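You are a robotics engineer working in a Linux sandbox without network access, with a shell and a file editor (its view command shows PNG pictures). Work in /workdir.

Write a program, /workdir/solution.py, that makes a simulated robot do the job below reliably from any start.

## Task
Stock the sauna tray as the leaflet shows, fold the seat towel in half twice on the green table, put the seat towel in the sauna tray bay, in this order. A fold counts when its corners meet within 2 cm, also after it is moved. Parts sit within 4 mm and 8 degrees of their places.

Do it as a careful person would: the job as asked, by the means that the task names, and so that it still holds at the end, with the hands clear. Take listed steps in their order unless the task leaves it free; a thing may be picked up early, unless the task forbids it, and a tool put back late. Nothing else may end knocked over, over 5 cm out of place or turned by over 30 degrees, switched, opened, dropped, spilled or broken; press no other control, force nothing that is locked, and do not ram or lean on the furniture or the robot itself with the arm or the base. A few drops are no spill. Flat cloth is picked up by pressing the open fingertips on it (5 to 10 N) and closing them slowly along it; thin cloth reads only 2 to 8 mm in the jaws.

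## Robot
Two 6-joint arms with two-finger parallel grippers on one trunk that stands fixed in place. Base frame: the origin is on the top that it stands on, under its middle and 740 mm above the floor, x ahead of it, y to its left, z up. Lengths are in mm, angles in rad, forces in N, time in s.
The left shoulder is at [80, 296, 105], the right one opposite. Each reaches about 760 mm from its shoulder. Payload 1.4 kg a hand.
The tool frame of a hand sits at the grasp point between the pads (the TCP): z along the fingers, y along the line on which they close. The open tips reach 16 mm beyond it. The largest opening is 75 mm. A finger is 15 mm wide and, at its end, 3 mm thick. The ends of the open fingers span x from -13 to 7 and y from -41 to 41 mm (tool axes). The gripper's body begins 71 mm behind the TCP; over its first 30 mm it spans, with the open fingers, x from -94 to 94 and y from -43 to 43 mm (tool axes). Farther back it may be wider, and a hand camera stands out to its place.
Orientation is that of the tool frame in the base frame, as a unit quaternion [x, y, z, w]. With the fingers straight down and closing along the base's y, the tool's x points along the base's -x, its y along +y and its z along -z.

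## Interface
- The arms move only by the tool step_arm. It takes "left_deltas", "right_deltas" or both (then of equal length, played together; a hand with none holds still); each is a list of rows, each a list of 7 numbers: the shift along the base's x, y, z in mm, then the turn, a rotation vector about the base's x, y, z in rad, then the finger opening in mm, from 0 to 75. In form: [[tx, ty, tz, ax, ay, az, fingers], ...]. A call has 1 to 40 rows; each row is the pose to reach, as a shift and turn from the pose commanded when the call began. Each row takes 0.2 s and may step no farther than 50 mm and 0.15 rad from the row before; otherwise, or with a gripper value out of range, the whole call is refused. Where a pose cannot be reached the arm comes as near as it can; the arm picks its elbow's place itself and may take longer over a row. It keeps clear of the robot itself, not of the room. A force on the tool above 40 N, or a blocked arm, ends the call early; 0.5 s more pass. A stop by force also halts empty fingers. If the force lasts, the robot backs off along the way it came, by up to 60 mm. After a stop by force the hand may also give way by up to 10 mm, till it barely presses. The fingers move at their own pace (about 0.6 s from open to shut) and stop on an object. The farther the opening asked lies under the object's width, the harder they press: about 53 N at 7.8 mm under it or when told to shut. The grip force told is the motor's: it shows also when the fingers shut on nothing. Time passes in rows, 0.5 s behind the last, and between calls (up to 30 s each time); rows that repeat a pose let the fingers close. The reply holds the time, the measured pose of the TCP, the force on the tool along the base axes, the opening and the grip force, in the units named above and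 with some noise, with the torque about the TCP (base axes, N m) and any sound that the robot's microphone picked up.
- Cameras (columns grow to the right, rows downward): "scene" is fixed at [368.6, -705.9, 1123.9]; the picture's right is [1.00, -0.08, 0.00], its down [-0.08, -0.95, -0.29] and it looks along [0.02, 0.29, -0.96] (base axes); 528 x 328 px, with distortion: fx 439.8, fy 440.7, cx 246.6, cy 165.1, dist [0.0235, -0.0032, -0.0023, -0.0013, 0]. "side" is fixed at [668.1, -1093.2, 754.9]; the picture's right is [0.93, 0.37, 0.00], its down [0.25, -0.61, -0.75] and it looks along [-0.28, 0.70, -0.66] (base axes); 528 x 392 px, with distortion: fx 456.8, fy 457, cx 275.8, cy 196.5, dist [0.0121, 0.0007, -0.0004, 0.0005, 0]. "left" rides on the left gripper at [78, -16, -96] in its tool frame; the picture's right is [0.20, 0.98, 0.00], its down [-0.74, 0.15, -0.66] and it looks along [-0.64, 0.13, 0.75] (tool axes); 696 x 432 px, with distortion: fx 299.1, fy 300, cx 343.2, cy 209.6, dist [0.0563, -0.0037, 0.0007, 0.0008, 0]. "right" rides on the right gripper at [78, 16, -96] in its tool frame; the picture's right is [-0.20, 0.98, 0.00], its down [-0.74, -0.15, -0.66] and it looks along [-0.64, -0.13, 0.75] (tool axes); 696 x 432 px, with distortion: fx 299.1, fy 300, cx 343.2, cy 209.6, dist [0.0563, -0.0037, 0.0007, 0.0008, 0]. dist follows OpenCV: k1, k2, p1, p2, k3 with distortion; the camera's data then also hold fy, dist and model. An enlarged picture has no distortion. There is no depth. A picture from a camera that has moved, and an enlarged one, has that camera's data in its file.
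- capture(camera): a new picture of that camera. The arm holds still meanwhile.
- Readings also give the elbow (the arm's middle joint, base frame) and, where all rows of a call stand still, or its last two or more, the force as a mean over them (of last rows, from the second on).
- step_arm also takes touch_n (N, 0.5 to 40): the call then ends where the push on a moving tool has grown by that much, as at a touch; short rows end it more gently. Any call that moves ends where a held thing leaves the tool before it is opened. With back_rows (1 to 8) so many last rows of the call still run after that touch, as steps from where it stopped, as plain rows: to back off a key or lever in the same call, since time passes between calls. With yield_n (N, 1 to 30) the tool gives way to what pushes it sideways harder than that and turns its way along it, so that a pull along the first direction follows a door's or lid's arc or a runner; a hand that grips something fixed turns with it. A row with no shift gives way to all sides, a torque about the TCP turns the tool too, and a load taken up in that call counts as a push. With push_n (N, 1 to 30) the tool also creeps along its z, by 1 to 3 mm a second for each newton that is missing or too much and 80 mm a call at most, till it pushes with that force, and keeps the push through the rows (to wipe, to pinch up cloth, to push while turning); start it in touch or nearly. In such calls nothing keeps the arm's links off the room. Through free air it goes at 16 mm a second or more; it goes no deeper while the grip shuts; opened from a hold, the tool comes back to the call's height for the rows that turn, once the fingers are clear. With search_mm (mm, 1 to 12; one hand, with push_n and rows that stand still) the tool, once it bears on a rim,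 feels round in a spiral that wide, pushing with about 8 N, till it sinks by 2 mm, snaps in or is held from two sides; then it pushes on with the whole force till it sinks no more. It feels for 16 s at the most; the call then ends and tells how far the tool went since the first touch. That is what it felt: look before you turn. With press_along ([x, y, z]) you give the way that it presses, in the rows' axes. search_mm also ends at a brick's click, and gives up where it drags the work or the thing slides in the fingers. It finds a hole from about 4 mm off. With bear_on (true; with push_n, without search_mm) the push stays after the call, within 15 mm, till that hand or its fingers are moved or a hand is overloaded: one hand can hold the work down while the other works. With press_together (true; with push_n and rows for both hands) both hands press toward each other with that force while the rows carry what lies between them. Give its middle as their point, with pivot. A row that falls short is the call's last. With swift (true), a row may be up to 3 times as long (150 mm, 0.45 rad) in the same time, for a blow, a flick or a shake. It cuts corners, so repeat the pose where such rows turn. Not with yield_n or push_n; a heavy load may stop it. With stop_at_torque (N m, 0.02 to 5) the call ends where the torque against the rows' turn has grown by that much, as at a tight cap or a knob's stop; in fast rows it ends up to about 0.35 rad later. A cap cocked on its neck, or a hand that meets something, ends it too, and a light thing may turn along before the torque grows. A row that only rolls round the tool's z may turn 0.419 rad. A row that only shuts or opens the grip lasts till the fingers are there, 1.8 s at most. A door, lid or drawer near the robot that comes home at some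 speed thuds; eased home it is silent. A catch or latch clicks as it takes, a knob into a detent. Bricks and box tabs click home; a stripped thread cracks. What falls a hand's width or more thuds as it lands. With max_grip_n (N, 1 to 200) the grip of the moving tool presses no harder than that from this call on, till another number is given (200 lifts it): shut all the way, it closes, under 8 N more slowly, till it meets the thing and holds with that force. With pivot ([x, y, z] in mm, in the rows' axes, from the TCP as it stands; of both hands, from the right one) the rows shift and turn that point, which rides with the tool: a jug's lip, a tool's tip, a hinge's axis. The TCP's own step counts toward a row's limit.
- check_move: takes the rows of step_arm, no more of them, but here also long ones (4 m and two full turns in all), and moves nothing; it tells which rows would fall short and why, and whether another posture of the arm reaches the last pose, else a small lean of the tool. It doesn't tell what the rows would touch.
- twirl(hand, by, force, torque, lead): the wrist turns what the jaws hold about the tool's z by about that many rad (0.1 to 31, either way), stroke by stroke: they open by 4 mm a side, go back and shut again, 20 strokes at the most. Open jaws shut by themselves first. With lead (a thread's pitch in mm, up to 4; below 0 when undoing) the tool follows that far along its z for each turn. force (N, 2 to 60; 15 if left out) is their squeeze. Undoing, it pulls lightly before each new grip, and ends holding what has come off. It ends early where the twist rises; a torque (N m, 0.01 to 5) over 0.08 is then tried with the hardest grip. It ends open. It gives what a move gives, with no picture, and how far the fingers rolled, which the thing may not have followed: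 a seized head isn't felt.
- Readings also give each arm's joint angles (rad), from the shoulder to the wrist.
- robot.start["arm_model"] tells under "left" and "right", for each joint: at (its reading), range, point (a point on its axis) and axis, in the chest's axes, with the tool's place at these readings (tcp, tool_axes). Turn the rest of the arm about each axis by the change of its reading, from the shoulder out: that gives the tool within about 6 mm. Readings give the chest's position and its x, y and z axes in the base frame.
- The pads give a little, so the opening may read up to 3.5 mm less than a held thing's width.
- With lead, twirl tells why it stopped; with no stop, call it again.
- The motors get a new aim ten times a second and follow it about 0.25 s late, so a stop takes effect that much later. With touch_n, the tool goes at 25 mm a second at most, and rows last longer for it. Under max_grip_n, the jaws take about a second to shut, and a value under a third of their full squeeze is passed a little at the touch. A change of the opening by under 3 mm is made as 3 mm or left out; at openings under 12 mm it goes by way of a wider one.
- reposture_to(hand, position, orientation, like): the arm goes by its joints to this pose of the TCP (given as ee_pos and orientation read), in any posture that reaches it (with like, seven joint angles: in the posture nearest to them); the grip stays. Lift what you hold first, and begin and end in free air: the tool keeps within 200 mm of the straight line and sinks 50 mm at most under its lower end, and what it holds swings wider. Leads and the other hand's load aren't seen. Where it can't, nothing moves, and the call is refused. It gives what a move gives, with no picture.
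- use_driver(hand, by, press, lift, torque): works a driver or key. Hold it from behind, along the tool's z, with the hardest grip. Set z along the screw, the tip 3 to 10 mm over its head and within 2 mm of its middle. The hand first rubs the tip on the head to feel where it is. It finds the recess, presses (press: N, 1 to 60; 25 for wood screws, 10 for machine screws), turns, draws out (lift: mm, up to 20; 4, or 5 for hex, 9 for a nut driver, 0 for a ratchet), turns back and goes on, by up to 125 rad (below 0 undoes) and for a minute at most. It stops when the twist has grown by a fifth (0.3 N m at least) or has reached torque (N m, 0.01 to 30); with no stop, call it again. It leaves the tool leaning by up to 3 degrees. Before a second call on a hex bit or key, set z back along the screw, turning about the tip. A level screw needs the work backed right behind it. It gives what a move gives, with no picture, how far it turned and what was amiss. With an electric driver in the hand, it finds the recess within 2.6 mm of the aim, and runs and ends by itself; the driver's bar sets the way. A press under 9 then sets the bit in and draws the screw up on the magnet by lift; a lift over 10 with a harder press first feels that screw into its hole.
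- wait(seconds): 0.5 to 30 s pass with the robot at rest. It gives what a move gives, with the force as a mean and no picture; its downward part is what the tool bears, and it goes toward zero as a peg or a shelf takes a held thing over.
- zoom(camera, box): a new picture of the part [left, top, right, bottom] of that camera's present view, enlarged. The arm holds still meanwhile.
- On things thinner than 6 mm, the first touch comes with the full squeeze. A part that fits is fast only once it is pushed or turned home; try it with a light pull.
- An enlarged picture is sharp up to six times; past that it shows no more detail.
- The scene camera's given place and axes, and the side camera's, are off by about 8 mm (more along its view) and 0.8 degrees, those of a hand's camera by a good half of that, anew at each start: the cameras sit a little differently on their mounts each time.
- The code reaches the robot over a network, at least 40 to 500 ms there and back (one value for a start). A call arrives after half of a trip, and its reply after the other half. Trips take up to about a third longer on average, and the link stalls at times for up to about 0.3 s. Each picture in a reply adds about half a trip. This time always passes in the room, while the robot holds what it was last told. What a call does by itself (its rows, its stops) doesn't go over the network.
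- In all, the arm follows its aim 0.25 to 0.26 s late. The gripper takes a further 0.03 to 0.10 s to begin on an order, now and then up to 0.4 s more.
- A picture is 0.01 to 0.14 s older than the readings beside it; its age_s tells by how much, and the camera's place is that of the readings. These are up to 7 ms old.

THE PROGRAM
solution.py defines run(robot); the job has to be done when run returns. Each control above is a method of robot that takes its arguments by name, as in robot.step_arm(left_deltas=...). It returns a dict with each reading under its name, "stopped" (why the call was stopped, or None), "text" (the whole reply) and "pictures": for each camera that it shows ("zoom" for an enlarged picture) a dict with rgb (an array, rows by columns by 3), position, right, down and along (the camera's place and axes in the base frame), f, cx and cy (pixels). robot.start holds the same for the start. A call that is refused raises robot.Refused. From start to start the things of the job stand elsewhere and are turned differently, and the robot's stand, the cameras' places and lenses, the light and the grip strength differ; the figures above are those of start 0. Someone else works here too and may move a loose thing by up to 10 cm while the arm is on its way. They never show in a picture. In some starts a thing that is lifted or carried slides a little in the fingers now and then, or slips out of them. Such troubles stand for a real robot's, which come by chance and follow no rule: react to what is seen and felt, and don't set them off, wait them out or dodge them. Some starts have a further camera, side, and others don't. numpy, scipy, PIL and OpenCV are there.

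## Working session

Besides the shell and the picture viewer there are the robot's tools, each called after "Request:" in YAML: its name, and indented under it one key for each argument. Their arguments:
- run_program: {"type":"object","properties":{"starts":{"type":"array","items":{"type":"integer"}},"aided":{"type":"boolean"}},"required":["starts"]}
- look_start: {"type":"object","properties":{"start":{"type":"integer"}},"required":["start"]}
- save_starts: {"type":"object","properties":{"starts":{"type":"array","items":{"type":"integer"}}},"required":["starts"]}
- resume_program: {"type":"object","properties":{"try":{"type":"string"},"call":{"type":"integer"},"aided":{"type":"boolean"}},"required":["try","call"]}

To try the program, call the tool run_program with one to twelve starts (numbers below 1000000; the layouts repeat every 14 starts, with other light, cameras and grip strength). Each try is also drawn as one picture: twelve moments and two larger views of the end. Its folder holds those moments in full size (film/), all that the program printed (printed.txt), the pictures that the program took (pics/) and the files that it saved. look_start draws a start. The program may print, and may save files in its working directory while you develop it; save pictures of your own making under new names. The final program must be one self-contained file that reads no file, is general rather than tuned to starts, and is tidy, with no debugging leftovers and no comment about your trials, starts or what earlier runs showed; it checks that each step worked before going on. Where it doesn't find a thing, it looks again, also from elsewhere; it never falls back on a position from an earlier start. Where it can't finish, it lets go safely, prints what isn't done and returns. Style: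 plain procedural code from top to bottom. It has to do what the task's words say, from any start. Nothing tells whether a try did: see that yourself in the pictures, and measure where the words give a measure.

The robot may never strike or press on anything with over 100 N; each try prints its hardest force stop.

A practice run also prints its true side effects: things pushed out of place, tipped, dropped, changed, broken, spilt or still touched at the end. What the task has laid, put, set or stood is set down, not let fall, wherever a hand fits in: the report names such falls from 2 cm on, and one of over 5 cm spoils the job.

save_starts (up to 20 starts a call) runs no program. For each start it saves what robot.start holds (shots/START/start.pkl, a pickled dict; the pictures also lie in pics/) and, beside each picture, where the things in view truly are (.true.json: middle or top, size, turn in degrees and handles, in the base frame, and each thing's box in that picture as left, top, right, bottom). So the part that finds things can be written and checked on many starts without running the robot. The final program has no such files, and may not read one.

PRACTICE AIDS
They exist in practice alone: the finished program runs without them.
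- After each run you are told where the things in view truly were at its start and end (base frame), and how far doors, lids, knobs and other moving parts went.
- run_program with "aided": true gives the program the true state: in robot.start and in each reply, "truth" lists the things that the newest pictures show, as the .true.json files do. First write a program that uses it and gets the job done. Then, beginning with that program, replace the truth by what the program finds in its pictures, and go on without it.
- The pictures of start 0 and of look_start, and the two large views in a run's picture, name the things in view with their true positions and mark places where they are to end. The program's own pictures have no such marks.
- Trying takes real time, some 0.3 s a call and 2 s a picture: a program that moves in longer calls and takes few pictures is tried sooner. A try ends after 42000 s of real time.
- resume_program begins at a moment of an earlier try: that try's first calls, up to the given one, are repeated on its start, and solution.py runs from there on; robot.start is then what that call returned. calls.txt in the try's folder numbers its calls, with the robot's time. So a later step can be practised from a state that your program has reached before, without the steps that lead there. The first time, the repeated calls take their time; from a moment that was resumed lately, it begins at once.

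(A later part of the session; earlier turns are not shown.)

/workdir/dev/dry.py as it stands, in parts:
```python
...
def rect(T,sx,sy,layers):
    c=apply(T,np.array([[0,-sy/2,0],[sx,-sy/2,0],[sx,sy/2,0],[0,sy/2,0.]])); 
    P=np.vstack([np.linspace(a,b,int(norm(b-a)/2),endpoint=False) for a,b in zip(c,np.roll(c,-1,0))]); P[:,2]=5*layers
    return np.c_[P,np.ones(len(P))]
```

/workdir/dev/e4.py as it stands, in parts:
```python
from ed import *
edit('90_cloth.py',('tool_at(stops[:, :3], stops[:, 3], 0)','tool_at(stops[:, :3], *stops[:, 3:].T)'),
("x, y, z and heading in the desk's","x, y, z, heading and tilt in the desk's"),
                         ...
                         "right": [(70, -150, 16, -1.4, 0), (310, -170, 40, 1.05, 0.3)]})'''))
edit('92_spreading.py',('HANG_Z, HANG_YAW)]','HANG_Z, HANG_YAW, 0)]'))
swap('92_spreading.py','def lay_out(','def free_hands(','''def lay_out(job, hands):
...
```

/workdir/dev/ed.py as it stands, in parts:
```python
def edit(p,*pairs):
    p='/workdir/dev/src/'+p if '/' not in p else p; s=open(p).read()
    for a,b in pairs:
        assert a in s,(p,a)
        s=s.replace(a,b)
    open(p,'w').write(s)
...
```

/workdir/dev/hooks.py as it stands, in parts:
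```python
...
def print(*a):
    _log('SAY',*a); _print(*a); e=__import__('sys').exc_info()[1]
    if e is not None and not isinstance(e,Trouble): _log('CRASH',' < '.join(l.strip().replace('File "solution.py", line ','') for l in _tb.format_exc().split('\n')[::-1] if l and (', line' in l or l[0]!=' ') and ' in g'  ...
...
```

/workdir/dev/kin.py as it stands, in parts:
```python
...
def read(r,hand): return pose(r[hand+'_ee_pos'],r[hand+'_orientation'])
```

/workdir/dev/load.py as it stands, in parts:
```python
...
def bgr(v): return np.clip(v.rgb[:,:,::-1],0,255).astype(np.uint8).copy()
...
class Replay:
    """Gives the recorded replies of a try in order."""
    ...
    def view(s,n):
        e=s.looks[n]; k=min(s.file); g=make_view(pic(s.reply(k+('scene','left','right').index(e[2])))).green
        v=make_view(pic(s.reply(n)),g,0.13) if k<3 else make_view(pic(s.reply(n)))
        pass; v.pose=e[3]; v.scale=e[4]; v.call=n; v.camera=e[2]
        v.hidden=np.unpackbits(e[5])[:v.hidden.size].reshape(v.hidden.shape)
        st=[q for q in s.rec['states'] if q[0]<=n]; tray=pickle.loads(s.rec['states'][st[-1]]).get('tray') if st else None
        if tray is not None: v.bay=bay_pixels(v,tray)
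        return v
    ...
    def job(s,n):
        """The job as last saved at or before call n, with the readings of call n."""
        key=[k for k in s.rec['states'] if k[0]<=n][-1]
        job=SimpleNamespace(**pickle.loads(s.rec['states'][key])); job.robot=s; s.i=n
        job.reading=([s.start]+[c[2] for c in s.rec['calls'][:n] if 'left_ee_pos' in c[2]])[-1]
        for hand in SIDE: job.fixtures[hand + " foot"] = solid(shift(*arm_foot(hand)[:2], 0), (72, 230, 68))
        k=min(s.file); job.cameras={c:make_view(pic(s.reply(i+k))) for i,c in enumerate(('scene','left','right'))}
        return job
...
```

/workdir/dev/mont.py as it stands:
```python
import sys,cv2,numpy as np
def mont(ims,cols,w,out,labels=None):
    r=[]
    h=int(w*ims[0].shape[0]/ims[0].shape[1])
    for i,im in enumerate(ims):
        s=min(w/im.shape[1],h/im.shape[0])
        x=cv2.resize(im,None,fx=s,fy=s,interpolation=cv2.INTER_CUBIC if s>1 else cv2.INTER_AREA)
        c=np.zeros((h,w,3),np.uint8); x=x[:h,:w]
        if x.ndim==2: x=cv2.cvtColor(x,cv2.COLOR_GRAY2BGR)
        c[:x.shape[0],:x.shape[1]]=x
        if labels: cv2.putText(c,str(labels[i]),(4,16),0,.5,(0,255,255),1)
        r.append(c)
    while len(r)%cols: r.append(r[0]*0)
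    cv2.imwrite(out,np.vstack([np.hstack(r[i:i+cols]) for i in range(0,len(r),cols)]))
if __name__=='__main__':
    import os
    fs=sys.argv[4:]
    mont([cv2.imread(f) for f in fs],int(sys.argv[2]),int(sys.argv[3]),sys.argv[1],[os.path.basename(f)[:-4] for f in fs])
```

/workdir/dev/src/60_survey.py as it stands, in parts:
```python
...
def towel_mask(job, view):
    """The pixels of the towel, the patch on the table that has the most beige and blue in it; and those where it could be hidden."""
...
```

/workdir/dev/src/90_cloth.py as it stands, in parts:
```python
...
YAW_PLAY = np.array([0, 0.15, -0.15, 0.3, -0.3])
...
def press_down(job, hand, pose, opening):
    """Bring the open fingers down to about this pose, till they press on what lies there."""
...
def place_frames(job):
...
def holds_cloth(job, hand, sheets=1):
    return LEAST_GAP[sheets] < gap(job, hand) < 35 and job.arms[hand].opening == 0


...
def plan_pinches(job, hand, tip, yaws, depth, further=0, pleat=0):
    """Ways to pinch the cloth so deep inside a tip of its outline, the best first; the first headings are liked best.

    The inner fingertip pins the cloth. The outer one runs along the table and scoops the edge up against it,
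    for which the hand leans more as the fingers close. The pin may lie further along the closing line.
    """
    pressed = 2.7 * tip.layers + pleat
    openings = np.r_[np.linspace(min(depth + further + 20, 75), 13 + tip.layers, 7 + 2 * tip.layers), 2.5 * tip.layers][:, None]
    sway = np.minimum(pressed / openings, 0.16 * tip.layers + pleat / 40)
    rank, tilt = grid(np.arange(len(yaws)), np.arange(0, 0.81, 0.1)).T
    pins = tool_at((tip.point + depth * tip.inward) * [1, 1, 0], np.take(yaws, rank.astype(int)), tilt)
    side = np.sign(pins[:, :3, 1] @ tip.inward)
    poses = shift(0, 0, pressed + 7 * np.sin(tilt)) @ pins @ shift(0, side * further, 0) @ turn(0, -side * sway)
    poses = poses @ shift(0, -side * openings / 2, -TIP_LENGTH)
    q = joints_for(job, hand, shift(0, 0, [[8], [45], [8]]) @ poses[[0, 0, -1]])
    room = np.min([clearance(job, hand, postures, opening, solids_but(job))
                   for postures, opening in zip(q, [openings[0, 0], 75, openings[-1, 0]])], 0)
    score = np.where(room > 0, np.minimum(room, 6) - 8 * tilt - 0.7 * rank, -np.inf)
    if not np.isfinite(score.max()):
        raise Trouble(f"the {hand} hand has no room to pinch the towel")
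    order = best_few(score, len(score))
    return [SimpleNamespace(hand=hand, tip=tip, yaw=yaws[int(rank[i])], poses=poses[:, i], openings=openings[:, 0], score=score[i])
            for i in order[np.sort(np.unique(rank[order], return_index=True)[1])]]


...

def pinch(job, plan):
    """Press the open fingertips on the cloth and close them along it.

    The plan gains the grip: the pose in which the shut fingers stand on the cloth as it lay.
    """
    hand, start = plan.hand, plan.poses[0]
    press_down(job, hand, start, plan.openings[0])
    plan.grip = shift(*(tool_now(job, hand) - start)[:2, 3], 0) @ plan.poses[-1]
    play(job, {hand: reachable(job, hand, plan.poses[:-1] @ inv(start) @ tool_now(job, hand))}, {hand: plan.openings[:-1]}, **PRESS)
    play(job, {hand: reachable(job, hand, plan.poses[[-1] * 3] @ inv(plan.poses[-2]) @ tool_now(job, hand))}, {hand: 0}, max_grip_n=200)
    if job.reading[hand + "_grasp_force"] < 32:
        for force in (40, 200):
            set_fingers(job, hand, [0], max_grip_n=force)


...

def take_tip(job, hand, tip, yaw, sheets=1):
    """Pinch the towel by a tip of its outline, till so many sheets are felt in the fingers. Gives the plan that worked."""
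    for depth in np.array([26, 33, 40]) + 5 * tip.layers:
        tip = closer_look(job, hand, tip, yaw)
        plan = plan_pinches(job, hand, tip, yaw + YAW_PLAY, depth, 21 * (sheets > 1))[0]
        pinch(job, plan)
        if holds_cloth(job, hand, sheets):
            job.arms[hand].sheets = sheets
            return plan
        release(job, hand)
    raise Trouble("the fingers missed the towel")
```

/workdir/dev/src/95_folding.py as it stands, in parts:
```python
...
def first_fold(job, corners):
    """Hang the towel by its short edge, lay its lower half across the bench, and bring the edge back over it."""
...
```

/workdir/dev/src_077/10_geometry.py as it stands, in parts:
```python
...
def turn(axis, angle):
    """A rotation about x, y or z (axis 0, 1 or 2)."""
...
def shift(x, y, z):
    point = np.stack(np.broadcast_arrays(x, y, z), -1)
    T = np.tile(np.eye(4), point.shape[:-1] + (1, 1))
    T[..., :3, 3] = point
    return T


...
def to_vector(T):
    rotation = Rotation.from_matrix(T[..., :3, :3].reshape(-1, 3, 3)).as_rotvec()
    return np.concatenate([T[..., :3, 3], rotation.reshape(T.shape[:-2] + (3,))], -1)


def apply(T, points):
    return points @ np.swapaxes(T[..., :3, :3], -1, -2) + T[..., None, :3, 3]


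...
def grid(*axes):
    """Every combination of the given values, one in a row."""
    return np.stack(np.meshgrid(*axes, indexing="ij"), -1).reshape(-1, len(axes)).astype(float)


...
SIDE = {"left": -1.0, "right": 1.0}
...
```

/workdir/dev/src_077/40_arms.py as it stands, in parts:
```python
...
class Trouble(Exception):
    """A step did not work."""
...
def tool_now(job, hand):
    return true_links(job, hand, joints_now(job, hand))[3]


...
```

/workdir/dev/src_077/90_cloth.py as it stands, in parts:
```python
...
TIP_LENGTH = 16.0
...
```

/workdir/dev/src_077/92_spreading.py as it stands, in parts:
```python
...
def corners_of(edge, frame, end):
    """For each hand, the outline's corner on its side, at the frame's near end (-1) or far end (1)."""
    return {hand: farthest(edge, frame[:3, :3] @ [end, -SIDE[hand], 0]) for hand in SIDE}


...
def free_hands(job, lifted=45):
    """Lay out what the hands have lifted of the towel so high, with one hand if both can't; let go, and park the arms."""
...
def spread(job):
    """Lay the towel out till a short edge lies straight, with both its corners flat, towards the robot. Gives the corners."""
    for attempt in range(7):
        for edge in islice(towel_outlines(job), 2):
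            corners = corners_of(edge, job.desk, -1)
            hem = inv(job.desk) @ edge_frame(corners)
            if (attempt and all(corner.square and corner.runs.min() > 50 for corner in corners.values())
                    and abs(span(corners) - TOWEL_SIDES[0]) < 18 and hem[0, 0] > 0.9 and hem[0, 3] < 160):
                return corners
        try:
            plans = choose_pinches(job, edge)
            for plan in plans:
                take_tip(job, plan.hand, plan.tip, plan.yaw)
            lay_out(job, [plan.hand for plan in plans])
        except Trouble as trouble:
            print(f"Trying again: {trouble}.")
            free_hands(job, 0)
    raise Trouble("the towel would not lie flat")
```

```bash
cd /workdir && tail -n 22 runs/080_start152/log.txt | cut -c1-170; ls runs/080_start152/pics; cat dev/lastpics.py; sed -n 1,60p dev/load.py; grep -n "def towel_mask" -A22 dev/src/*.py | cut -d- -f3- | cut -c1-200
```

```text
407 t735 PLACE_FRAMES
409 t735  outline s409 412 TRUE 210 -152 3 | 114 -163 6 | 216 -281 4 | 318 -46 3 open 0.28
410 t741   step r 20 d 487.2 205.4 -11.2 at 318 -350 322 F -0 0 -0 gap 13.7 0.1  
411 t744   step r 7 d -74.1 203.5 -3.5 at 242 -145 318 F -0 1 -1 gap 13.7 0.0  
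413 t749   step r 20 d -198.4 -467.2 6.5 at 42 -611 322 F 1 0 -0 gap 13.7 0.0  
414 t751   step r 7 d -210.4 55.5 9.5 at -164 -558 333 F -0 -0 -1 gap 13.7 0.1  
414 t751  outline s409 r412 386 TRUE 210 -152 3 | 114 -163 6 | 216 -281 4 | 318 -46 3 open 0.28
414 t751  corner 315 -46 square 82 runs [102  88] true#3 err -3.3 0.5 2.0
414 t751  corner 219 -283 square 94 runs [ 54 110] true#2 err 3.3 -1.8 1.0
414 t751  corner 119 -161 BLUNT 116 runs [66 64] true#1 err 5.0 2.2 -1.0
414 t751 CHOSE {'left': '315 -46', 'right': '219 -283'}
415 t754   step l 12 d 141.5 -261.2 -159.5 at 308 -60 128 F -0 2 -2 gap 74.9 0.0  
416 t756   step l 3 d 3.5 -0.3 -60.5 at 311 -60 66 F 2 -2 -0 gap 74.9 0.1  
417 t756  outline l417 191 TRUE 210 -152 3 | 114 -163 6 | 216 -281 4 | 318 -46 3 open 0.28
417 t756 CRASH <run_path>.Trouble: the towel is no longer where it was < 2136, in nearby_tip < 2149, in closer_look < 2750, in take_tip < 2765, in _main < 2677, in run < 
417 t756 END cpu 2 rss 217 8
452_scene.json
452_scene.png
453_left.json
453_left.png
454_right.json
454_right.png
456_scene.json
456_scene.png
457_zoom.json
457_zoom.png
460_right.json
460_right.png
465_left.json
465_left.png
# lastpics.py cols width count RUN...: the last pictures of runs
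import sys,glob,cv2
sys.path.insert(0,'/workdir/dev')
from mont import mont
c,w,n=map(int,sys.argv[1:4]); fs=[f for r in sys.argv[4:] for f in sorted(glob.glob('/workdir/runs/%s/pics/*.png'%r),key=lambda f:int(f.split('/')[-1].split('_')[0]))[-n:]]
mont([cv2.imread(f) for f in fs],c,w,'/workdir/tmp/m.png',[f.split('/')[-3][:3]+' '+f.split('/')[-1][:-4] for f in fs])
import glob,pickle,sys,json,time
sys.path.insert(0,'/workdir/dev')
for _f in sorted(glob.glob('/workdir/dev/src/*.py')): exec(compile(open(_f).read(),_f,'exec'))
from mont import mont
np.set_printoptions(precision=2,suppress=True,linewidth=170)
NAMES={'pumice stone':'pumice stone','nail brush':'nail brush','soap':'tar soap bar','sand timer':'sauna sand timer','tar bottle':'tar shampoo bottle','birch bottle':'birch scent bottle','honey bottle':'sauna honey bottle','lotion bottle':'lotion bottle'}
TRUE_TRAY=shift(502,-502,0)@turn(2,-np.pi/4)
def true_pose(t):
    return shift(*t['centre'])@turn(2,np.radians(t['yaw']))@turn(0,-np.radians(t['tilt']))@shift(0,0,-t['size'][2]/2)
def bgr(v): return np.clip(v.rgb[:,:,::-1],0,255).astype(np.uint8).copy()
def dots(im,u,c=(0,0,255),r=1):
    for p in np.reshape(u,(-1,2)):
        if abs(p).max()<5000: cv2.circle(im,(int(p[0]*16),int(p[1]*16)),r*12,c,-1,cv2.LINE_AA,4)
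def pic(r): return list(r['pictures'].values())[0]
DATA=sorted(glob.glob('/workdir/runs/009_*/log.pkl'))
def truth_job(s):
    S=pickle.load(open(f'/workdir/shots/{s}/start.pkl','rb'));tr={}
    for f in glob.glob(f'/workdir/shots/{s}/**/*.true.json',recursive=True):
        d=json.load(open(f));tr.update({t['name']:t for t in (d if isinstance(d,list) else d['things'])})
    job=SimpleNamespace(reading=S,arms={},poses={},fixtures={},tray=TRUE_TRAY,rng=np.random.default_rng(0),truth=tr)
    for h in SIDE: job.arms[h]=SimpleNamespace(errors=np.zeros(15),mount=inv(links(h,joints_now(job,h))[3])@make_view(S['pictures'][h]).pose,opening=75.)
    job.fixtures.update(trunk=solid(np.eye(4),(110,110,110),55),mast=solid(np.eye(4),(60,60,2000),30))
    for hand in SIDE: job.fixtures[hand + " foot"] = solid(shift(*arm_foot(hand)[:2], 0), (72, 230, 68))
    job.fixtures['wall']=solid(shift(332,332,-100)@turn(2,-np.pi/4)@shift(0,200,0),(4000,400,2000))
    lf=tr.get('leaflet',{'centre':[730,-230],'yaw':-45});job.leaflet=shift(*lf['centre'][:2],0)@turn(2,np.radians(lf['yaw']))@shift(0,-96.5,0)@turn(0,LEAFLET_LEAN)
    job.fixtures['leaflet']=solid(job.leaflet@shift(0,40,-30),LEAFLET.size+[0,80,30])
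    job.stocked=[];job.barred=[];job.hints=[];job.load=None;job.towel=solid(shift(*tr['seat towel']['centre'][:2],0),(190,190,55),95)
    job.table=apply(shift(375,-191,0)@turn(2,-np.pi/4),np.array([[-640,-340,0],[640,-340,0],[640,340,0],[-640,340,0.]]))[:,:2]
    for n in PARTS:
        if NAMES[n] in tr: job.poses[n]=true_pose(tr[NAMES[n]])
    return job
class Replay:
    """Gives the recorded replies of a try in order."""
    class Refused(Exception): pass
    def __init__(s,folder,at=0):
        s.folder='/workdir/runs/'+folder; s.rec=pickle.load(open(s.folder+'/rec.pkl','rb')); s.start=s.rec['start']; s.i=at
        s.files={int(f.split('/')[-1].split('_')[0]):f for f in glob.glob(s.folder+'/pics/*.png')}
        mine=[i+1 for i,c in enumerate(s.rec['calls']) if c[2]['pictures']]
        s.file=dict(zip(mine,[s.files[k] for k in sorted(s.files) if k>0][-len(mine):]))
        s.looks={e[1]:e for e in s.rec['events'] if e[0]=='look'}
    def reply(s,n):
        r=dict(s.rec['calls'][n-1][2]); r['pictures']={c:dict(p,rgb=cv2.imread(s.file[n])[:,:,::-1]) for c,p in r['pictures'].items()}
        return r
    def __getattr__(s,name):
        def call(**kw):
            s.i+=1
            if s.i>len(s.rec['calls']) or s.rec['calls'][s.i-1][0]!=name: raise EOFError((s.i,name))
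            return s.reply(s.i)
        return call
    def view(s,n):
        e=s.looks[n]; k=min(s.file); g=make_view(pic(s.reply(k+('scene','left','right').index(e[2])))).green
        v=make_view(pic(s.reply(n)),g,0.13) if k<3 else make_view(pic(s.reply(n)))
        pass; v.pose=e[3]; v.scale=e[4]; v.call=n; v.camera=e[2]
        v.hidden=np.unpackbits(e[5])[:v.hidden.size].reshape(v.hidden.shape)
        st=[q for q in s.rec['states'] if q[0]<=n]; tray=pickle.loads(s.rec['states'][st[-1]]).get('tray') if st else None
        if tray is not None: v.bay=bay_pixels(v,tray)
        return v
    def truth(s,n): return {t['name']:t for t in s.rec['calls'][n-1][2].get('truth') or []}
    def job(s,n):
        """The job as last saved at or before call n, with the readings of call n."""
dev/src/60_survey.py:210:def towel_mask(job, view):
    """The pixels of the towel, the patch on the table that has the most beige and blue in it; and those where it could be hidden."""
    view, scale = hide_parts(job, view), view.lens[0, 0] / view.pose[2, 3]
    hide(view, around(TRAY, job.tray, 3))
    for thing in (job.fixtures["leaflet"], job.fixtures["trunk"]):
        hide(view, apply(inv(thing.inverse), grid([-1, 1], [-1, 1], [-1, 1]) * (thing.half + 5)))
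    for hand in SIDE:
        hide(view, arm_foot(hand) * [1, 1, 0] + grid([-42, 42], [-108, 108], [0, 12]))
    ground = unproject(view, np.dstack(np.meshgrid(*map(np.arange, view.size)))[::4, ::4], 0)
    usable = (cv2.resize(np.float32(on_table(job, ground)), view.hidden.shape[::-1]) > 0) & (view.hidden == 0)
    labels = patches(cloth_pixels(view, usable, scale), 2 * int(1.5 * scale) + 3)
    red, blue, light = view.colour[labels > 0].T
    beige = np.bincount(labels[labels > 0], (abs(red - blue - 0.22) < 0.2) | (light > 0.45), 1)
    stripes = np.bincount(labels[labels > 0], np.clip((blue - red) / 0.3, 0, 1) * ((light < 0.3) | (blue - red > 0.25)), 1)
    if (beige * stripes).max() < (20 * scale) ** 4:
        raise Trouble("the towel is not to be seen")
    disc = cv2.getStructuringElement(cv2.MORPH_ELLIPSE, (2 * int(12 * scale) + 1,) * 2)
    cloth = cv2.morphologyEx(np.uint8(labels == (beige * stripes).argmax()), cv2.MORPH_CLOSE, disc)
    return cv2.fillPoly(cloth, cv2.findContours(cloth, cv2.RETR_EXTERNAL, cv2.CHAIN_APPROX_NONE)[0], 1), np.uint8(~usable)


def view_towel(job):
    """The scene camera's view, enlarged on the towel."""
```

```bash
cd /workdir && cat dev/ov.py; sed -n 60,90p dev/load.py; grep -n "def cloth_pixels" -A22 dev/src/*.py | cut -d- -f3- | cut -c1-200; python dev/lastpics.py 2 696 2 080_start152
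```

```text
# ov.py run cols width n n n ...
exec(open('/workdir/dev/load.py').read())
R=Replay(sys.argv[1]);ns=list(map(int,sys.argv[4:]))
mont([R.overlay(n) for n in ns],int(sys.argv[2]),int(sys.argv[3]),'/workdir/tmp/m.png',ns)
        """The job as last saved at or before call n, with the readings of call n."""
        key=[k for k in s.rec['states'] if k[0]<=n][-1]
        job=SimpleNamespace(**pickle.loads(s.rec['states'][key])); job.robot=s; s.i=n
        job.reading=([s.start]+[c[2] for c in s.rec['calls'][:n] if 'left_ee_pos' in c[2]])[-1]
        for hand in SIDE: job.fixtures[hand + " foot"] = solid(shift(*arm_foot(hand)[:2], 0), (72, 230, 68))
        k=min(s.file); job.cameras={c:make_view(pic(s.reply(i+k))) for i,c in enumerate(('scene','left','right'))}
        return job
    def overlay(s,n):
        v=s.view(n); im=bgr(v)
        for e in s.rec['events']:
            if e[0]=='locate' and e[1]==n:
                th={'tray':TRAY,'leaflet':LEAFLET,**PARTS}[e[2]]
                dots(im,project(v,apply(e[3],outline(v,th,e[3])[::3,:3])),(255,255,0))
                dots(im,project(v,apply(e[5].pose,outline(v,th,e[5].pose)[:,:3])),(0,0,255))
            if e[0]=='tray' and e[1]==n: dots(im,project(v,apply(e[2],TRAY.edges[:,:3])),(0,255,0))
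        cv2.drawContours(im,cv2.findContours(v.hidden,cv2.RETR_LIST,cv2.CHAIN_APPROX_NONE)[0],-1,(255,0,255),1)
        return im
def draw_solids(im,v,job):
    for t in solids_but(job):
        P=project(v,apply(inv(t.inverse),grid([-1,1],[-1,1],[-1,1])*np.minimum(t.half,[900,900,3000])))
        if t.half[2]>500: P=project(v,apply(inv(t.inverse),grid([-1,1],[-1,1],[0,1])*[min(t.half[0],600),t.half[1],100]-[0,0,inv(t.inverse)[2,3]]))
        cv2.polylines(im,[cv2.convexHull(np.int32(np.clip(P,-3000,3000)))],True,(0,255,255),1)
    cv2.polylines(im,[np.int32(project(v,np.c_[job.table,np.zeros(len(job.table))]))],True,(255,128,0),1)
    return im
dev/src/60_survey.py:196:def cloth_pixels(view, usable, scale):
    """The pixels that are clearly neither table nor shadow, grown to the sharpest edge round them."""
    red, blue, light = cv2.split(view.colour)
    table = view.bare
    nearby = cv2.blur(np.float32(np.dstack([light * table * usable, table * usable])), (int(60 * scale) + 9,) * 2)
    light = light - np.minimum(nearby[..., 0] / (nearby[..., 1] + 0.02), 0)
    warmth = red + blue + 0.3 * np.minimum(light, 0)
    shadow = (warmth < 0.1) & (blue - red < 0.2) & (light < -0.3)
    cloth = ~table & (view.rgb.min(2) < 235) & ((warmth > 0.2) & (light > -0.4) | (blue - red > 0.28))
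    seeds = np.int32(cv2.erode(np.uint8(table | shadow | ~usable), None) + 2 * cv2.erode(np.uint8(cloth & usable), None))
    labels = cv2.watershed(np.uint8(np.clip(view.colour * [200, 200, 90] + [90, 90, 160], 0, 255)), seeds)
    return (labels != 1) & usable


def towel_mask(job, view):
    """The pixels of the towel, the patch on the table that has the most beige and blue in it; and those where it could be hidden."""
    view, scale = hide_parts(job, view), view.lens[0, 0] / view.pose[2, 3]
    hide(view, around(TRAY, job.tray, 3))
    for thing in (job.fixtures["leaflet"], job.fixtures["trunk"]):
        hide(view, apply(inv(thing.inverse), grid([-1, 1], [-1, 1], [-1, 1]) * (thing.half + 5)))
    for hand in SIDE:
        hide(view, arm_foot(hand) * [1, 1, 0] + grid([-42, 42], [-108, 108], [0, 12]))
    ground = unproject(view, np.dstack(np.meshgrid(*map(np.arange, view.size)))[::4, ::4], 0)
```

View /workdir/tmp/m.png

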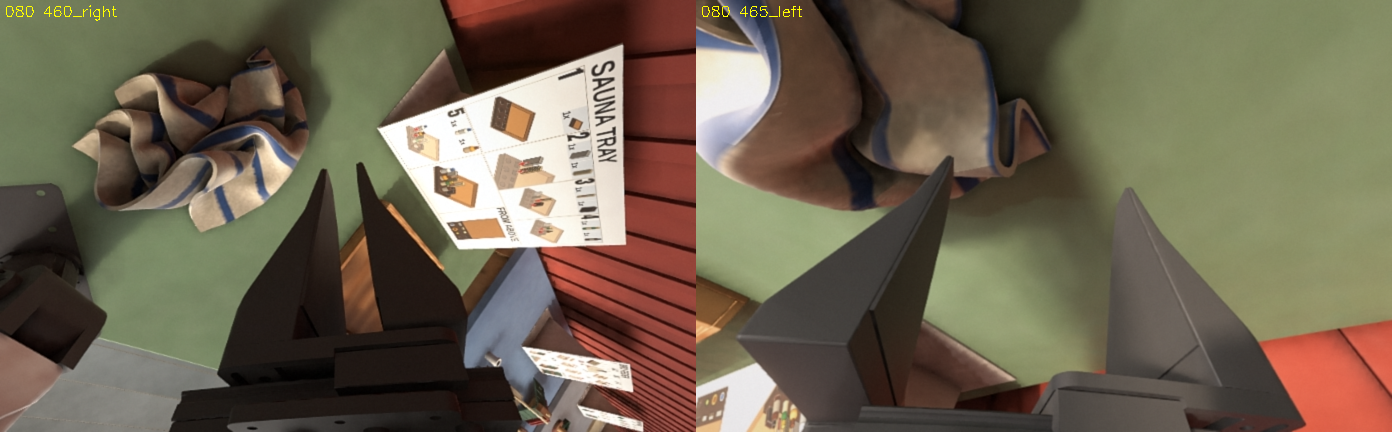

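```bash
cd /workdir && cat > dev/t131.py <<'EOF'
# t131.py RUN:call ... : seeds and mask of a picture
exec(open('/workdir/dev/load.py').read())
ims=[]
def seeds_of(view,usable,scale):
    keep={}
    w=cv2.watershed
    def ws(im,s): keep['s']=s.copy(); return w(im,s)
    cv2.watershed=ws
    try: m=towel_mask(job,view)
    finally: cv2.watershed=w
    return keep['s'],m
for a in sys.argv[1:]:
    run,n=a.split(':'); n=int(n); R=Replay(run)
    try: job=R.job(n)
    except Exception as e:
        R0=Replay(sorted(glob.glob('/workdir/runs/*'+run[3:]))[0].split('/')[-1]); job=R0.job(min(n,len(R0.rec['calls'])))
    v=R.view(n); s,(m,b)=seeds_of(v,None,None)
    im=bgr(v); cv2.drawContours(im,cv2.findContours(m,cv2.RETR_LIST,cv2.CHAIN_APPROX_NONE)[0],-1,(0,0,255),1); ims.append(im)
    im=bgr(v)//2; im[s==1]+=np.uint8([0,100,0]); im[s==2]+=np.uint8([0,0,120]); im[s==3]+=np.uint8([120,0,0]); ims.append(im)
    for p in [(330,140),(270,110),(230,80),(150,140),(400,120),(350,90),(500,100),(300,190),(305,130)]: print(p,v.colour[p[1],p[0]],v.bare[p[1],p[0]])
mont(ims,2,696,'/workdir/tmp/m.png')
EOF
python dev/t131.py 080_start152:417; grep -n "def make_view" -A32 dev/src/30_vision.py | cut -d- -f2- | cut -c1-200
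```

```text
(330, 140) [ 0.43  0.08 -0.73] False
(270, 110) [ 0.19  0.11 -0.3 ] False
(230, 80) [ 0.27  0.09 -0.39] False
(150, 140) [ 0.52  0.29 -1.59] False
(400, 120) [ 0.01 -0.01 -0.12] True
(350, 90) [ 0.06 -0.02 -0.7 ] True
(500, 100) [-0.01 -0.01 -0.02] True
(300, 190) [ 0.19  0.   -0.81] True
(305, 130) [ 0.23  0.06 -1.26] False
0.08, -0.28, 4.8), doubt=0.18):
    """A picture without distortion, with its lens, its given pose and its colours relative to the table's.

    The table's colour is looked for within the doubt of the given green.
    """
    lens = np.array([[picture["f"], 0, picture["cx"]], [0, picture.get("fy", picture["f"]), picture["cy"]], [0, 0, 1]])
    rgb, hidden = picture["rgb"].astype(np.float32), np.zeros(picture["rgb"].shape[:2], np.uint8)
    if "dist" in picture:
        maps = cv2.initUndistortRectifyMap(lens, np.array(picture["dist"], float), None, lens, hidden.shape[::-1], cv2.CV_32FC1)
        rgb = cv2.remap(rgb, *maps, cv2.INTER_LINEAR, borderMode=cv2.BORDER_REPLICATE)
        hidden = cv2.remap(hidden, *maps, cv2.INTER_NEAREST, borderValue=1)
    rgb = cv2.GaussianBlur(rgb, (0, 0), 0.7)
    pose = shift(*picture["position"])
    pose[:3, :3] = Rotation.from_matrix(np.array([picture["right"], picture["down"], picture["along"]]).T).as_matrix()
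    log = np.log(rgb + 8)
    colour = np.dstack([log[..., 0] - log[..., 1], log[..., 2] - log[..., 1], log.mean(2)])
    samples = colour[::3, ::3]
    for reach in (doubt, doubt, 0.08):
        table = (norm(samples[..., :2] - green[:2], axis=2) < reach) & (samples[..., 2] > 3.6)
        green = np.median(samples[table], 0) if table.mean() > 0.02 else np.float32(green)
    return SimpleNamespace(rgb=rgb, lens=lens, pose=pose, green=green, colour=colour - green, size=np.array(rgb.shape[1::-1]),
                           hidden=hidden, bare=bare_table(rgb, colour - green), bay=hidden < 0, floor=-np.inf, likeness={},
                           scale=lens[0, 0] / (abs(pose[2, 3]) + 100))


def to_pixels(view, points):
    """Pixels of points that are given in the camera's frame."""
    return points[..., :2] / np.maximum(points[..., 2:], 1) * view.lens.diagonal()[:2] + view.lens[:2, 2]


def project(view, points):
    return to_pixels(view, apply(inv(view.pose), np.asarray(points, float)))
```

View /workdir/tmp/m.png

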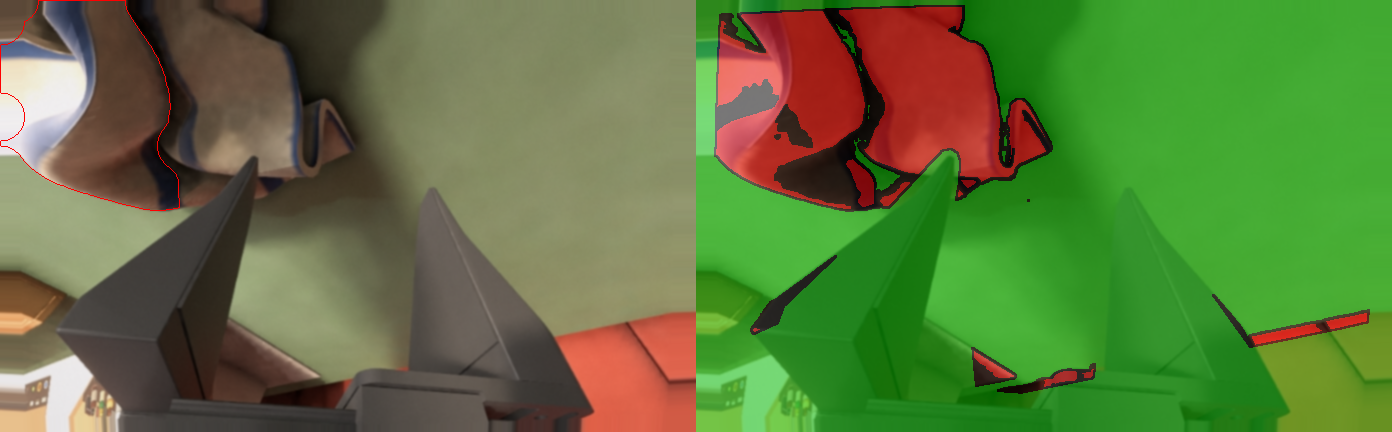

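```bash
cd /workdir/dev && python - <<'EOF'
from ed import *
edit('60_survey.py',
('''    if (beige * stripes).max() < (20 * scale) ** 4:
        raise Trouble("the towel is not to be seen")
    disc = cv2.getStructuringElement(cv2.MORPH_ELLIPSE, (2 * int(12 * scale) + 1,) * 2)
    cloth = cv2.morphologyEx(np.uint8(labels == (beige * stripes).argmax()), cv2.MORPH_CLOSE, disc)
''','''    likely = np.flatnonzero(beige * stripes > (20 * scale) ** 4)
    if len(likely) == 0:
        raise Trouble("the towel is not to be seen")
    disc = cv2.getStructuringElement(cv2.MORPH_ELLIPSE, (2 * int(12 * scale) + 1,) * 2)
    adjoining = labels[cv2.distanceTransform(np.uint8(labels != (beige * stripes).argmax()), cv2.DIST_L2, 3) < 10 * scale]
    cloth = cv2.morphologyEx(np.uint8(np.isin(labels, np.intersect1d(likely, adjoining))), cv2.MORPH_CLOSE, disc)
'''))
edit('90_cloth.py',
('''    for which the hand leans more as the fingers close. The pin may lie further along the closing line.
''','''    for which the hand leans more as the fingers close. The pin may lie further along the closing line, or up on a pleat.
'''),
('''def take_tip(job''','''def feel_pleat(job, plan, depth):
    """Press on the outer fingertip, then on the inner one. Gives how much higher the cloth bears that than flat cloth would."""
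    heights = []
    for pleat in (9, -2.7):
        press_down(job, plan.hand, plan_pinches(job, plan.hand, plan.tip, plan.yaw + YAW_PLAY, depth, 0, pleat)[0].poses[0], plan.openings[0])
        heights.append(apply(tool_now(job, plan.hand), grid([0], plan.openings[0] * np.array([-0.5, 0.5]), [TIP_LENGTH]))[:, 2].min())
    return np.clip(heights[1] - heights[0] - 2, 0, 9)


def take_tip(job'''),
('''def take_tip(job, hand, tip, yaw, sheets=1):''','''def take_tip(job, hand, tip, yaw, sheets=1, crumpled=False):'''),
('''        pinch(job, plan)
        if holds_cloth(job, hand, sheets):''','''        if crumpled:
            plan = plan_pinches(job, hand, tip, plan.yaw + YAW_PLAY, depth, 0, feel_pleat(job, plan, depth))[0]
        pinch(job, plan)
        if holds_cloth(job, hand, sheets):'''))
edit('92_spreading.py',
('take_tip(job, plan.hand, plan.tip, plan.yaw)','take_tip(job, plan.hand, plan.tip, plan.yaw, crumpled=True)'))
EOF
cd .. && python dev/t131.py 080_start152:417 >/dev/null; grep -n "held thing left" -B8 -A25 runs/077_start165/log.txt | cut -c1-170 | head -70
```

```text
622-311 t670   step r 4 d -5.7 -2.7 -31.6 at 253 -249 32 F -0 0 0 gap 50.9 0.1  
623-312 t673   step r 8 d 0.0 0.0 0.0 at 253 -248 19 F -1 0 3 gap 50.9 0.1 {'push_n': 7} 
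624-313 t675   step r 4 d 0.0 0.0 0.0 at 253 -248 19 F 1 -1 8 gap 50.9 0.0 {'push_n': 7} 
625-314 t678   step r 9 d 8.2 14.6 1.0 at 259 -234 19 F 0 -3 6 gap 14.2 0.0 {'push_n': 7} 
626-315 t680   step r 3 d 2.8 5.2 1.0 at 263 -227 20 F -1 -2 5 gap 2.5 52.3 {'max_grip_n': 200} 
627-315 t680 PINCHED right 2.5 -2.3 1.3 -0.4 yaw -30 lean 9
628-316 t680 TOOK right [2] 3 3 2 gap 2.5
629-316 t680 LAY_OUT
630:317 t682   step l 20 d -35.5 17.6 153.5 at 352 -41 57 F -1 1 -1 gap 0.0 35.4  stopped in row 4 (left hand): the held thing left the tool; the commanded pose is now th
631:317 t682   step r 20 d -8.9 7.3 157.1 at 265 -226 58 F -0 -0 -0 gap 2.5 52.4  stopped in row 4 (left hand): the held thing left the tool; the commanded pose is now th
632:317 t682 SAY Trying again: the arm stopped in row 4 (left hand): the held thing left the tool.
633-317 t682 FREE_HANDS
634-317 t682 RELEASE left
635-318 t684   step l 3 d 0.0 0.0 0.0 at 352 -40 57 F 1 -1 1 gap 40.0 0.0  
636-319 t686   step l 5 d -1.3 1.2 72.5 at 350 -39 127 F -1 0 -0 gap 40.0 0.0  
637-320 t690   step l 12 d -184.6 239.5 158.0 at 165 199 287 F -1 0 2 gap 40.0 0.1  
638-320 t690 LAY_OUT
639-321 t695   step r 20 d -15.2 35.4 149.6 at 249 -190 206 F 0 0 1 gap 2.5 51.5  
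640-322 t699   step r 16 d -35.9 93.7 215.5 at 214 -99 422 F -0 -0 -3 gap 2.5 51.7  
641-323 t704   step r 20 d 184.6 40.5 -264.8 at 399 -59 158 F 2 2 0 gap 2.5 52.1  
642-324 t707   step r 11 d 32.9 6.2 -118.4 at 434 -52 40 F -3 -1 -1 gap 2.5 51.4  
643-325 t707 GRIP right [2] -1 1 2 gap 2.5
644-325 t707 LET_DOWN
645-326 t710   step r 4 d 19.2 -6.8 3.0 at 450 -57 43 F -1 -1 -1 gap 43.9 0.1  
646-327 t712   step r 6 d -1.4 -16.2 68.3 at 448 -74 110 F 2 2 1 gap 43.9 0.1  
647-327 t712 RELEASE left
648-327 t712 RELEASE right
649-328 t717   step r 20 d -145.5 -553.6 124.9 at 305 -629 234 F 0 -0 2 gap 43.9 0.1  
650-329 t722   step r 17 d -473.5 73.3 97.1 at -168 -554 333 F -1 -1 1 gap 43.9 0.0  
651-329 t722 RELEASE left
652-329 t722 RELEASE right
653-329 t722 RELEASE left
654-329 t722 RELEASE right
655-331 t722  outline s331 442 TRUE 246 -129 3 | 290 -191 3 | 429 -91 15 | 299 -85 20 open 0.3
656-331 t722  corner 189 -93 square 99 runs [112  70] true#0 err -57.1 36.3 2.0
657-331 t722  corner 295 -195 square 90 runs [158 172] true#1 err 5.3 -3.7 2.0
--
758-387 t866   step l 3 d 1.9 -2.2 -55.3 at 273 108 60 F -0 -0 1 gap 74.9 0.1  
759-388 t866  outline l388 507 TRUE 430 -140 3 | 485 -189 6 | 421 14 17 | 326 46 3 open 0.36
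760-388 t866 CLOSER
761-388 t866  corner 266 92 BLUNT 109 runs [50 12] true#3 err -59.8 46.3 2.0
762-388 t866 PINCH
763-389 t869   step l 4 d -0.6 -6.6 -31.5 at 272 101 29 F 1 0 2 gap 50.8 0.0  
764-390 t871   step l 8 d 0.0 0.0 0.0 at 273 101 22 F -2 0 6 gap 50.8 0.1 {'push_n': 7} 
765-391 t873   step l 4 d 0.0 0.0 0.0 at 273 101 21 F -1 0 8 gap 50.8 0.0 {'push_n': 7} 
766:392 t876   step l 9 d 14.5 -7.6 -1.3 at 289 96 22 F -1 2 5 gap 12.2 8.6 {'push_n': 7} stopped in row 9 (left hand): the held thing left the tool; the commanded pose i
767-393 t878   step l 3 d 5.0 -2.7 1.0 at 292 95 23 F -2 0 3 gap 8.5 52.5 {'max_grip_n': 200} 
768-393 t878 PINCHED left 8.5 0.3 5.5 8.8 yaw -118 lean 9
769-394 t878 TOOK left [3] -14 41 30 gap 8.5
770-394 t878 TAKE_TIP right
771-395 t884   step r 20 d 548.7 80.3 -142.9 at 380 -483 189 F -1 1 -0 gap 75.1 0.0  
772-396 t887   step r 10 d 20.0 313.6 -63.6 at 403 -166 126 F 0 0 1 gap 75.1 0.0  
773-397 t888   step r 3 d -2.3 -3.1 -60.7 at 397 -170 65 F 0 -0 0 gap 75.1 0.1  
774-398 t888  outline r398 253 TRUE 430 -140 3 | 485 -189 6 | 421 14 17 | 323 50 3 open 0.35
775-398 t888 CLOSER
776-398 t888  corner 393 -199 square 97 runs [78 88] true#0 err -37.0 -58.7 2.0
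777-398 t888 PINCH
778-399 t891   step r 5 d -2.4 -17.7 -31.3 at 396 -187 34 F 0 1 2 gap 50.9 0.1  
779-400 t892   step r 1 d -1.2 -1.0 0.1 at 396 -187 33 F 1 0 1 gap 50.9 0.1  
780-401 t895   step r 8 d 0.0 0.0 0.0 at 395 -186 25 F -1 -2 8 gap 50.9 0.1 {'push_n': 7} 
781-402 t897   step r 4 d 0.0 0.0 0.0 at 395 -186 25 F 0 -1 8 gap 50.9 0.0 {'push_n': 7} 
782-403 t900   step r 9 d 10.5 12.2 1.5 at 404 -174 27 F 1 -2 8 gap 14.2 0.0 {'push_n': 7} 
783-404 t902   step r 3 d 3.7 4.4 1.0 at 407 -170 28 F -2 -1 5 gap 3.1 14.4 {'max_grip_n': 200} 
784-405 t904   step r 1 d 0.0 0.0 0.0 at 408 -170 29 F 0 -2 6 gap 2.5 52.3 {'max_grip_n': 40} 
785-406 t905   step r 1 d 0.0 0.0 0.0 at 408 -170 29 F 0 -2 5 gap 2.5 52.2 {'max_grip_n': 200} 
786-406 t905 PINCHED right 2.5 -1.9 1.0 5.7 yaw -41 lean 9
787-407 t905 TOOK right [0] 5 36 29 gap 2.5
788-407 t905 LAY_OUT
789-408 t911   step l 20 d -25.8 -14.5 162.9 at 267 77 183 F 2 -1 -0 gap 7.6 48.4  
790-408 t911   step r 20 d -44.3 -11.5 160.3 at 362 -179 183 F 2 1 0 gap 2.3 51.7  
```

```bash
cd /workdir/dev && python - <<'EOF'
from ed import *
edit('92_spreading.py',('            free_hands(job, 0)','            free_hands(job, 0 if attempt % 3 == 2 else 120)'))
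EOF
cat dry.py; echo ------; cat t127.py; grep -l first_fold t*.py
```

```text
# kinematic stand-in for the robot: no pictures, arms go where told
exec(open('/workdir/dev/load.py').read())
def dry(job,verbose=True):
    G=globals()
    def play(job,paths,openings=None,**o):
        job.reading=dict(job.reading); b={h:np.vstack(body_now(job,h))[None] for h in SIDE}; rs=[]
        for h,p in paths.items():
            op=np.broadcast_to((openings or {}).get(h,job.arms[h].opening),len(p))[-1]; job.arms[h].opening=op
            r,w=own_clearance(job,h,p,max(op,4),solids_but(job,'towel')); b[h]=w; job.room=min(getattr(job,'room',99),r.min())
            q=p[-1]
            if 'push_n' in o and len(set(np.round(p[:,0],6)))==1: q=joints_for(job,h,shift(0,0,min(0,24-true_links(job,h,q)[3][2,3]))@true_links(job,h,q)[3])
            job.reading[h+'_joint angles']=np.insert(q,2,0); job.reading[h+'_finger_gap']=op or job.dry_gap; job.reading[h+'_grasp_force']=55
            T=tool_now(job,h); rs.append('%s %s lean %.0f room %.0f'%(h[0],T[:3,3].round(),np.degrees(np.arccos(-T[2,2])),r.min()))
        job.pair=min(getattr(job,'pair',99),apart(b['left'],b['right']).min())
        if verbose: print(len(p),' | '.join(rs),'pair %.0f'%apart(b['left'],b['right']).min())
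    G['play']=play; job.dry_gap=4.3
def rect(T,sx,sy,layers):
    c=apply(T,np.array([[0,-sy/2,0],[sx,-sy/2,0],[sx,sy/2,0],[0,sy/2,0.]])); 
    P=np.vstack([np.linspace(a,b,int(norm(b-a)/2),endpoint=False) for a,b in zip(c,np.roll(c,-1,0))]); P[:,2]=5*layers
    return np.c_[P,np.ones(len(P))]
------
exec(open('/workdir/dev/t123.py').read().split("src=open")[0])
rng=np.random.default_rng(0)
for d in sorted(glob.glob('/workdir/runs/07[07]*/rec.pkl')):
    if d[23:26] not in ('145','147','148','149','152','153','159','163'): continue
    j=pickle.loads(list(pickle.load(open(d,'rb'))['states'].values())[-1]); job.fixtures.update({k:j['fixtures'][k] for k in ('wall','leaflet')})
    t=time.time(); place_frames(job); t=time.time()-t; out=[]
    for dx,dy,da in ((0,0,0),(14,14,0),(-14,-14,0),(14,-14,0),(-14,14,0),(0,0,0.06),(0,0,-0.06)):
        B=job.bench@shift(dx+170,dy,0)@turn(2,da)@shift(-170,0,0); edge=rect(B,343,192,2); edge[:,:3]+=B[:3,1]*96
        job.reading=keep; job.room=job.pair=99
        for h in SIDE: job.arms[h].opening=44
        try: second_fold(job,corners_of(edge,B,-1),corners_of(edge,B,1)); out.append('%3.0f/%3.0f'%(job.room,distance(np.c_[edge[:,:3],0*edge[:,0]],[job.fixtures['leaflet']])))
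        except Trouble as e: out.append(''.join(w[:2] for w in str(e).split()[:6]))
    print(d[23:26],'%.1fs'%t,to_vector(job.bench)[[0,1,5]],to_vector(job.desk)[[0,1,5]],' | '.join(out))
t36.py
```

```bash
cd /workdir/dev && sed -n '1,/src=open/p' t123.py; sed -n '1,25p' t102.py; grep -A200 -m1 "FIRST_FOLD" ../runs/077_start156/log.txt | grep -E "corner|outline|STACK|SIDES" | head -30 | cut -c1-150; python - <<'EOF'
exec(open('/workdir/dev/load.py').read())
for r in ('077_start156','077_start159'):
    j=pickle.loads(list(pickle.load(open('/workdir/runs/%s/rec.pkl'%r,'rb'))['states'].values())[-1]); print(to_vector(j['bench'])[[0,1,5]],to_vector(j['desk'])[[0,1,5]])
EOF
grep -n "start, lower" src_077/95_folding.py
```

```text
exec(open('/workdir/dev/dry.py').read())
R=Replay('077_start163'); job=R.job(801); dry(job,False); job.dry_gap=5; keep=job.reading
def nearby_tip(job,hand,tip,layers): return tip
def travel(job,hand,goal,opening=None,load=None): play(job,{hand:goal[None]},None if opening is None else {hand:opening})
src=open('/workdir/dev/src/95_folding.py').read()
exec(open('/workdir/dev/dry.py').read())
R=Replay('070_start147'); job=R.job(390); dry(job,True); job.dry_gap=5
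B=job.bench
edge=rect(B,335,190,2); edge[:,:3]+=B[:3,1]*95
near,far=corners_of(edge,B,-1),corners_of(edge,B,1)
def nearby_tip(job,hand,tip,layers): print('LOOK',hand,(inv(B)@tool_now(job,hand))[:3,3]); return tip
second_fold(job,near,far)
print(job.room,job.pair)
410 t984  outline l410 531 TRUE 240 80 3 | 299 -254 3 | 486 -209 18 | 388 106 17 open 0.5
410 t984  corner 240 79 square 92 runs [ 84 102] true#0 err -0.0 -0.9 2.0
422 t1010  outline r422 258 TRUE 263 65 13 | 296 -248 3 | 485 -209 18 | 387 106 17 open 0.49
422 t1010  corner 295 -248 square 92 runs [74 50] true#1 err -0.5 0.3 2.0
436 t1050  outline l436 608 TRUE 238 97 204 | 522 -25 198 | 447 -254 3 | 137 -144 9 open 0.67
436 t1050  corner 135 -151 square 90 runs [172 202] true#3 err -2.0 -7.4 -4.0
436 t1050  corner 321 -216 BLUNT 73 runs [220  12] true#2 err -126.1 37.7 2.0
437 t1050  outline r437 450 TRUE 238 97 204 | 522 -25 198 | 447 -254 3 | 137 -144 9 open 0.67
437 t1050  corner 485 -161 BLUNT 52 runs [12 80] true#2 err 38.4 92.8 2.0
437 t1050  corner 709 -97 BLUNT 104 runs [12 12] true#1 err 186.7 -72.1 -193.0
439 t1056  outline l439 837 TRUE 175 -38 94 | 458 -162 90 | 447 -254 3 | 137 -144 9 open 0.57
439 t1056  corner 134 -151 square 91 runs [168  70] true#3 err -3.0 -7.3 -4.0
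439 t1056  corner 592 -303 BLUNT 14 runs [12 12] true#2 err 145.2 -48.6 2.0
440 t1056  outline r440 364 TRUE 175 -38 94 | 458 -162 90 | 447 -254 3 | 137 -144 9 open 0.57
440 t1056  corner 350 -224 BLUNT 81 runs [ 12 116] true#2 err -97.1 30.2 2.0
440 t1056  corner 447 -257 square 95 runs [104  94] true#2 err 0.0 -2.8 2.0
450 t1081  outline s450 536 TRUE 146 -148 15 | 458 -254 3 | 447 -255 3 | 138 -144 10 open 0.52
450 t1081  corner 204 40 square 84 runs [220 220] true#3 err 66.0 184.2 0.0
450 t1081  corner 143 -151 square 90 runs [216 220] true#0 err -3.1 -3.2 -5.0
450 t1081  corner 523 -74 square 84 runs [220 220] true#1 err 64.9 180.4 7.0
450 t1081  corner 465 -261 square 90 runs [220 220] true#1 err 7.0 -6.6 7.0
450 t1081 SIDES 339 340 201 196
450 t1081 STACK fold1 top-bottom near 9 -0 5 far 0 0 0
453 t1090  outline l453 402 TRUE 146 -148 15 | 458 -254 3 | 447 -255 3 | 138 -144 10 open 0.52
453 t1090  corner 200 39 square 88 runs [ 94 112] true#3 err 61.7 183.2 0.0
468 t1126  outline r468 740 TRUE 144 -141 15 | 456 -253 3 | 446 -254 3 | 136 -137 10 open 0.5
468 t1126  corner 136 -139 square 94 runs [166 220] true#3 err 0.2 -2.1 0.0
481 t1159  outline r481 525 TRUE 411 -231 84 | 449 -253 4 | 440 -254 3 | 394 -229 62 open 0.27
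481 t1159  corner 448 -263 square 90 runs [196 206] true#1 err -0.7 -9.6 6.0
486 t1170  outline r486 479 TRUE 413 -250 59 | 445 -254 4 | 436 -255 3 | 395 -249 38 open 0.25
[ 127.   -105.     -0.44] [ 150.  -120.     0.2]
[137.   -85.    -0.39] [ 150.  -120.     0.2]
59:    start, lower = job.bench @ shift(PACKET[0], 0, 0) @ turn(2, np.pi / 2), {}
```

```bash
cd /workdir/dev && cat > t132.py <<'EOF'
exec(open('/workdir/dev/t123.py').read().split("src=open")[0])
def sight_corners(job,frame,end,corners,layers):
    corners.update(corners_of(rect(frame@OFF,200,335,1),frame,-1))
for d in sorted(glob.glob('/workdir/runs/07[07]*/rec.pkl')):
    if d[23:26] not in ('145','147','149','159','163'): continue
    j=pickle.loads(list(pickle.load(open(d,'rb'))['states'].values())[-1]); job.fixtures.update({k:j['fixtures'][k] for k in ('wall','leaflet')})
    place_frames(job); out=[]
    for dx,dy,da in ((0,0,0),(18,18,0),(-18,-18,0),(18,-18,0),(-18,18,0),(0,0,0.08),(0,0,-0.08)):
        OFF=shift(-16+dx,-15+dy,0)@turn(2,0.06+da); B=job.desk@shift(110,0,0); edge=rect(B,200,335,1)
        job.reading=keep; job.room=job.pair=99
        for h in SIDE: job.arms[h].opening=44
        try: first_fold(job,corners_of(edge,B,-1)); out.append('%3.0f/%3.0f'%(job.room,job.pair))
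        except Trouble as e: out.append(''.join(w[:2] for w in str(e).split()[:6]))
    print(d[23:26],to_vector(job.bench)[[0,1,5]],' | '.join(out))
EOF
python t132.py
```

```text
145 [ 128.   -112.     -0.25]  -8/ 38 | -20/ 57 |   4/ 21 |  12/ 45 | norofothlear | -20/ 24 |   5/ 54
147 [ 136.  -104.    -0.4]  18/ 56 |  11/ 71 |  20/ 38 |  18/ 61 |  -6/ 52 |   4/ 41 |  20/ 71
149 [ 136.  -104.    -0.4]  18/ 56 |  11/ 71 |  20/ 38 |  13/ 61 |  -6/ 52 |   4/ 41 |  20/ 71
159 [ 128.   -112.     -0.25]  -8/ 38 | -20/ 57 |   4/ 21 |  15/ 45 | norofothlear | -20/ 24 |   5/ 54
163 [ 136.  -104.    -0.4]  18/ 56 |  11/ 71 |  20/ 38 |  20/ 61 |  -6/ 52 |   4/ 41 |  20/ 71
```

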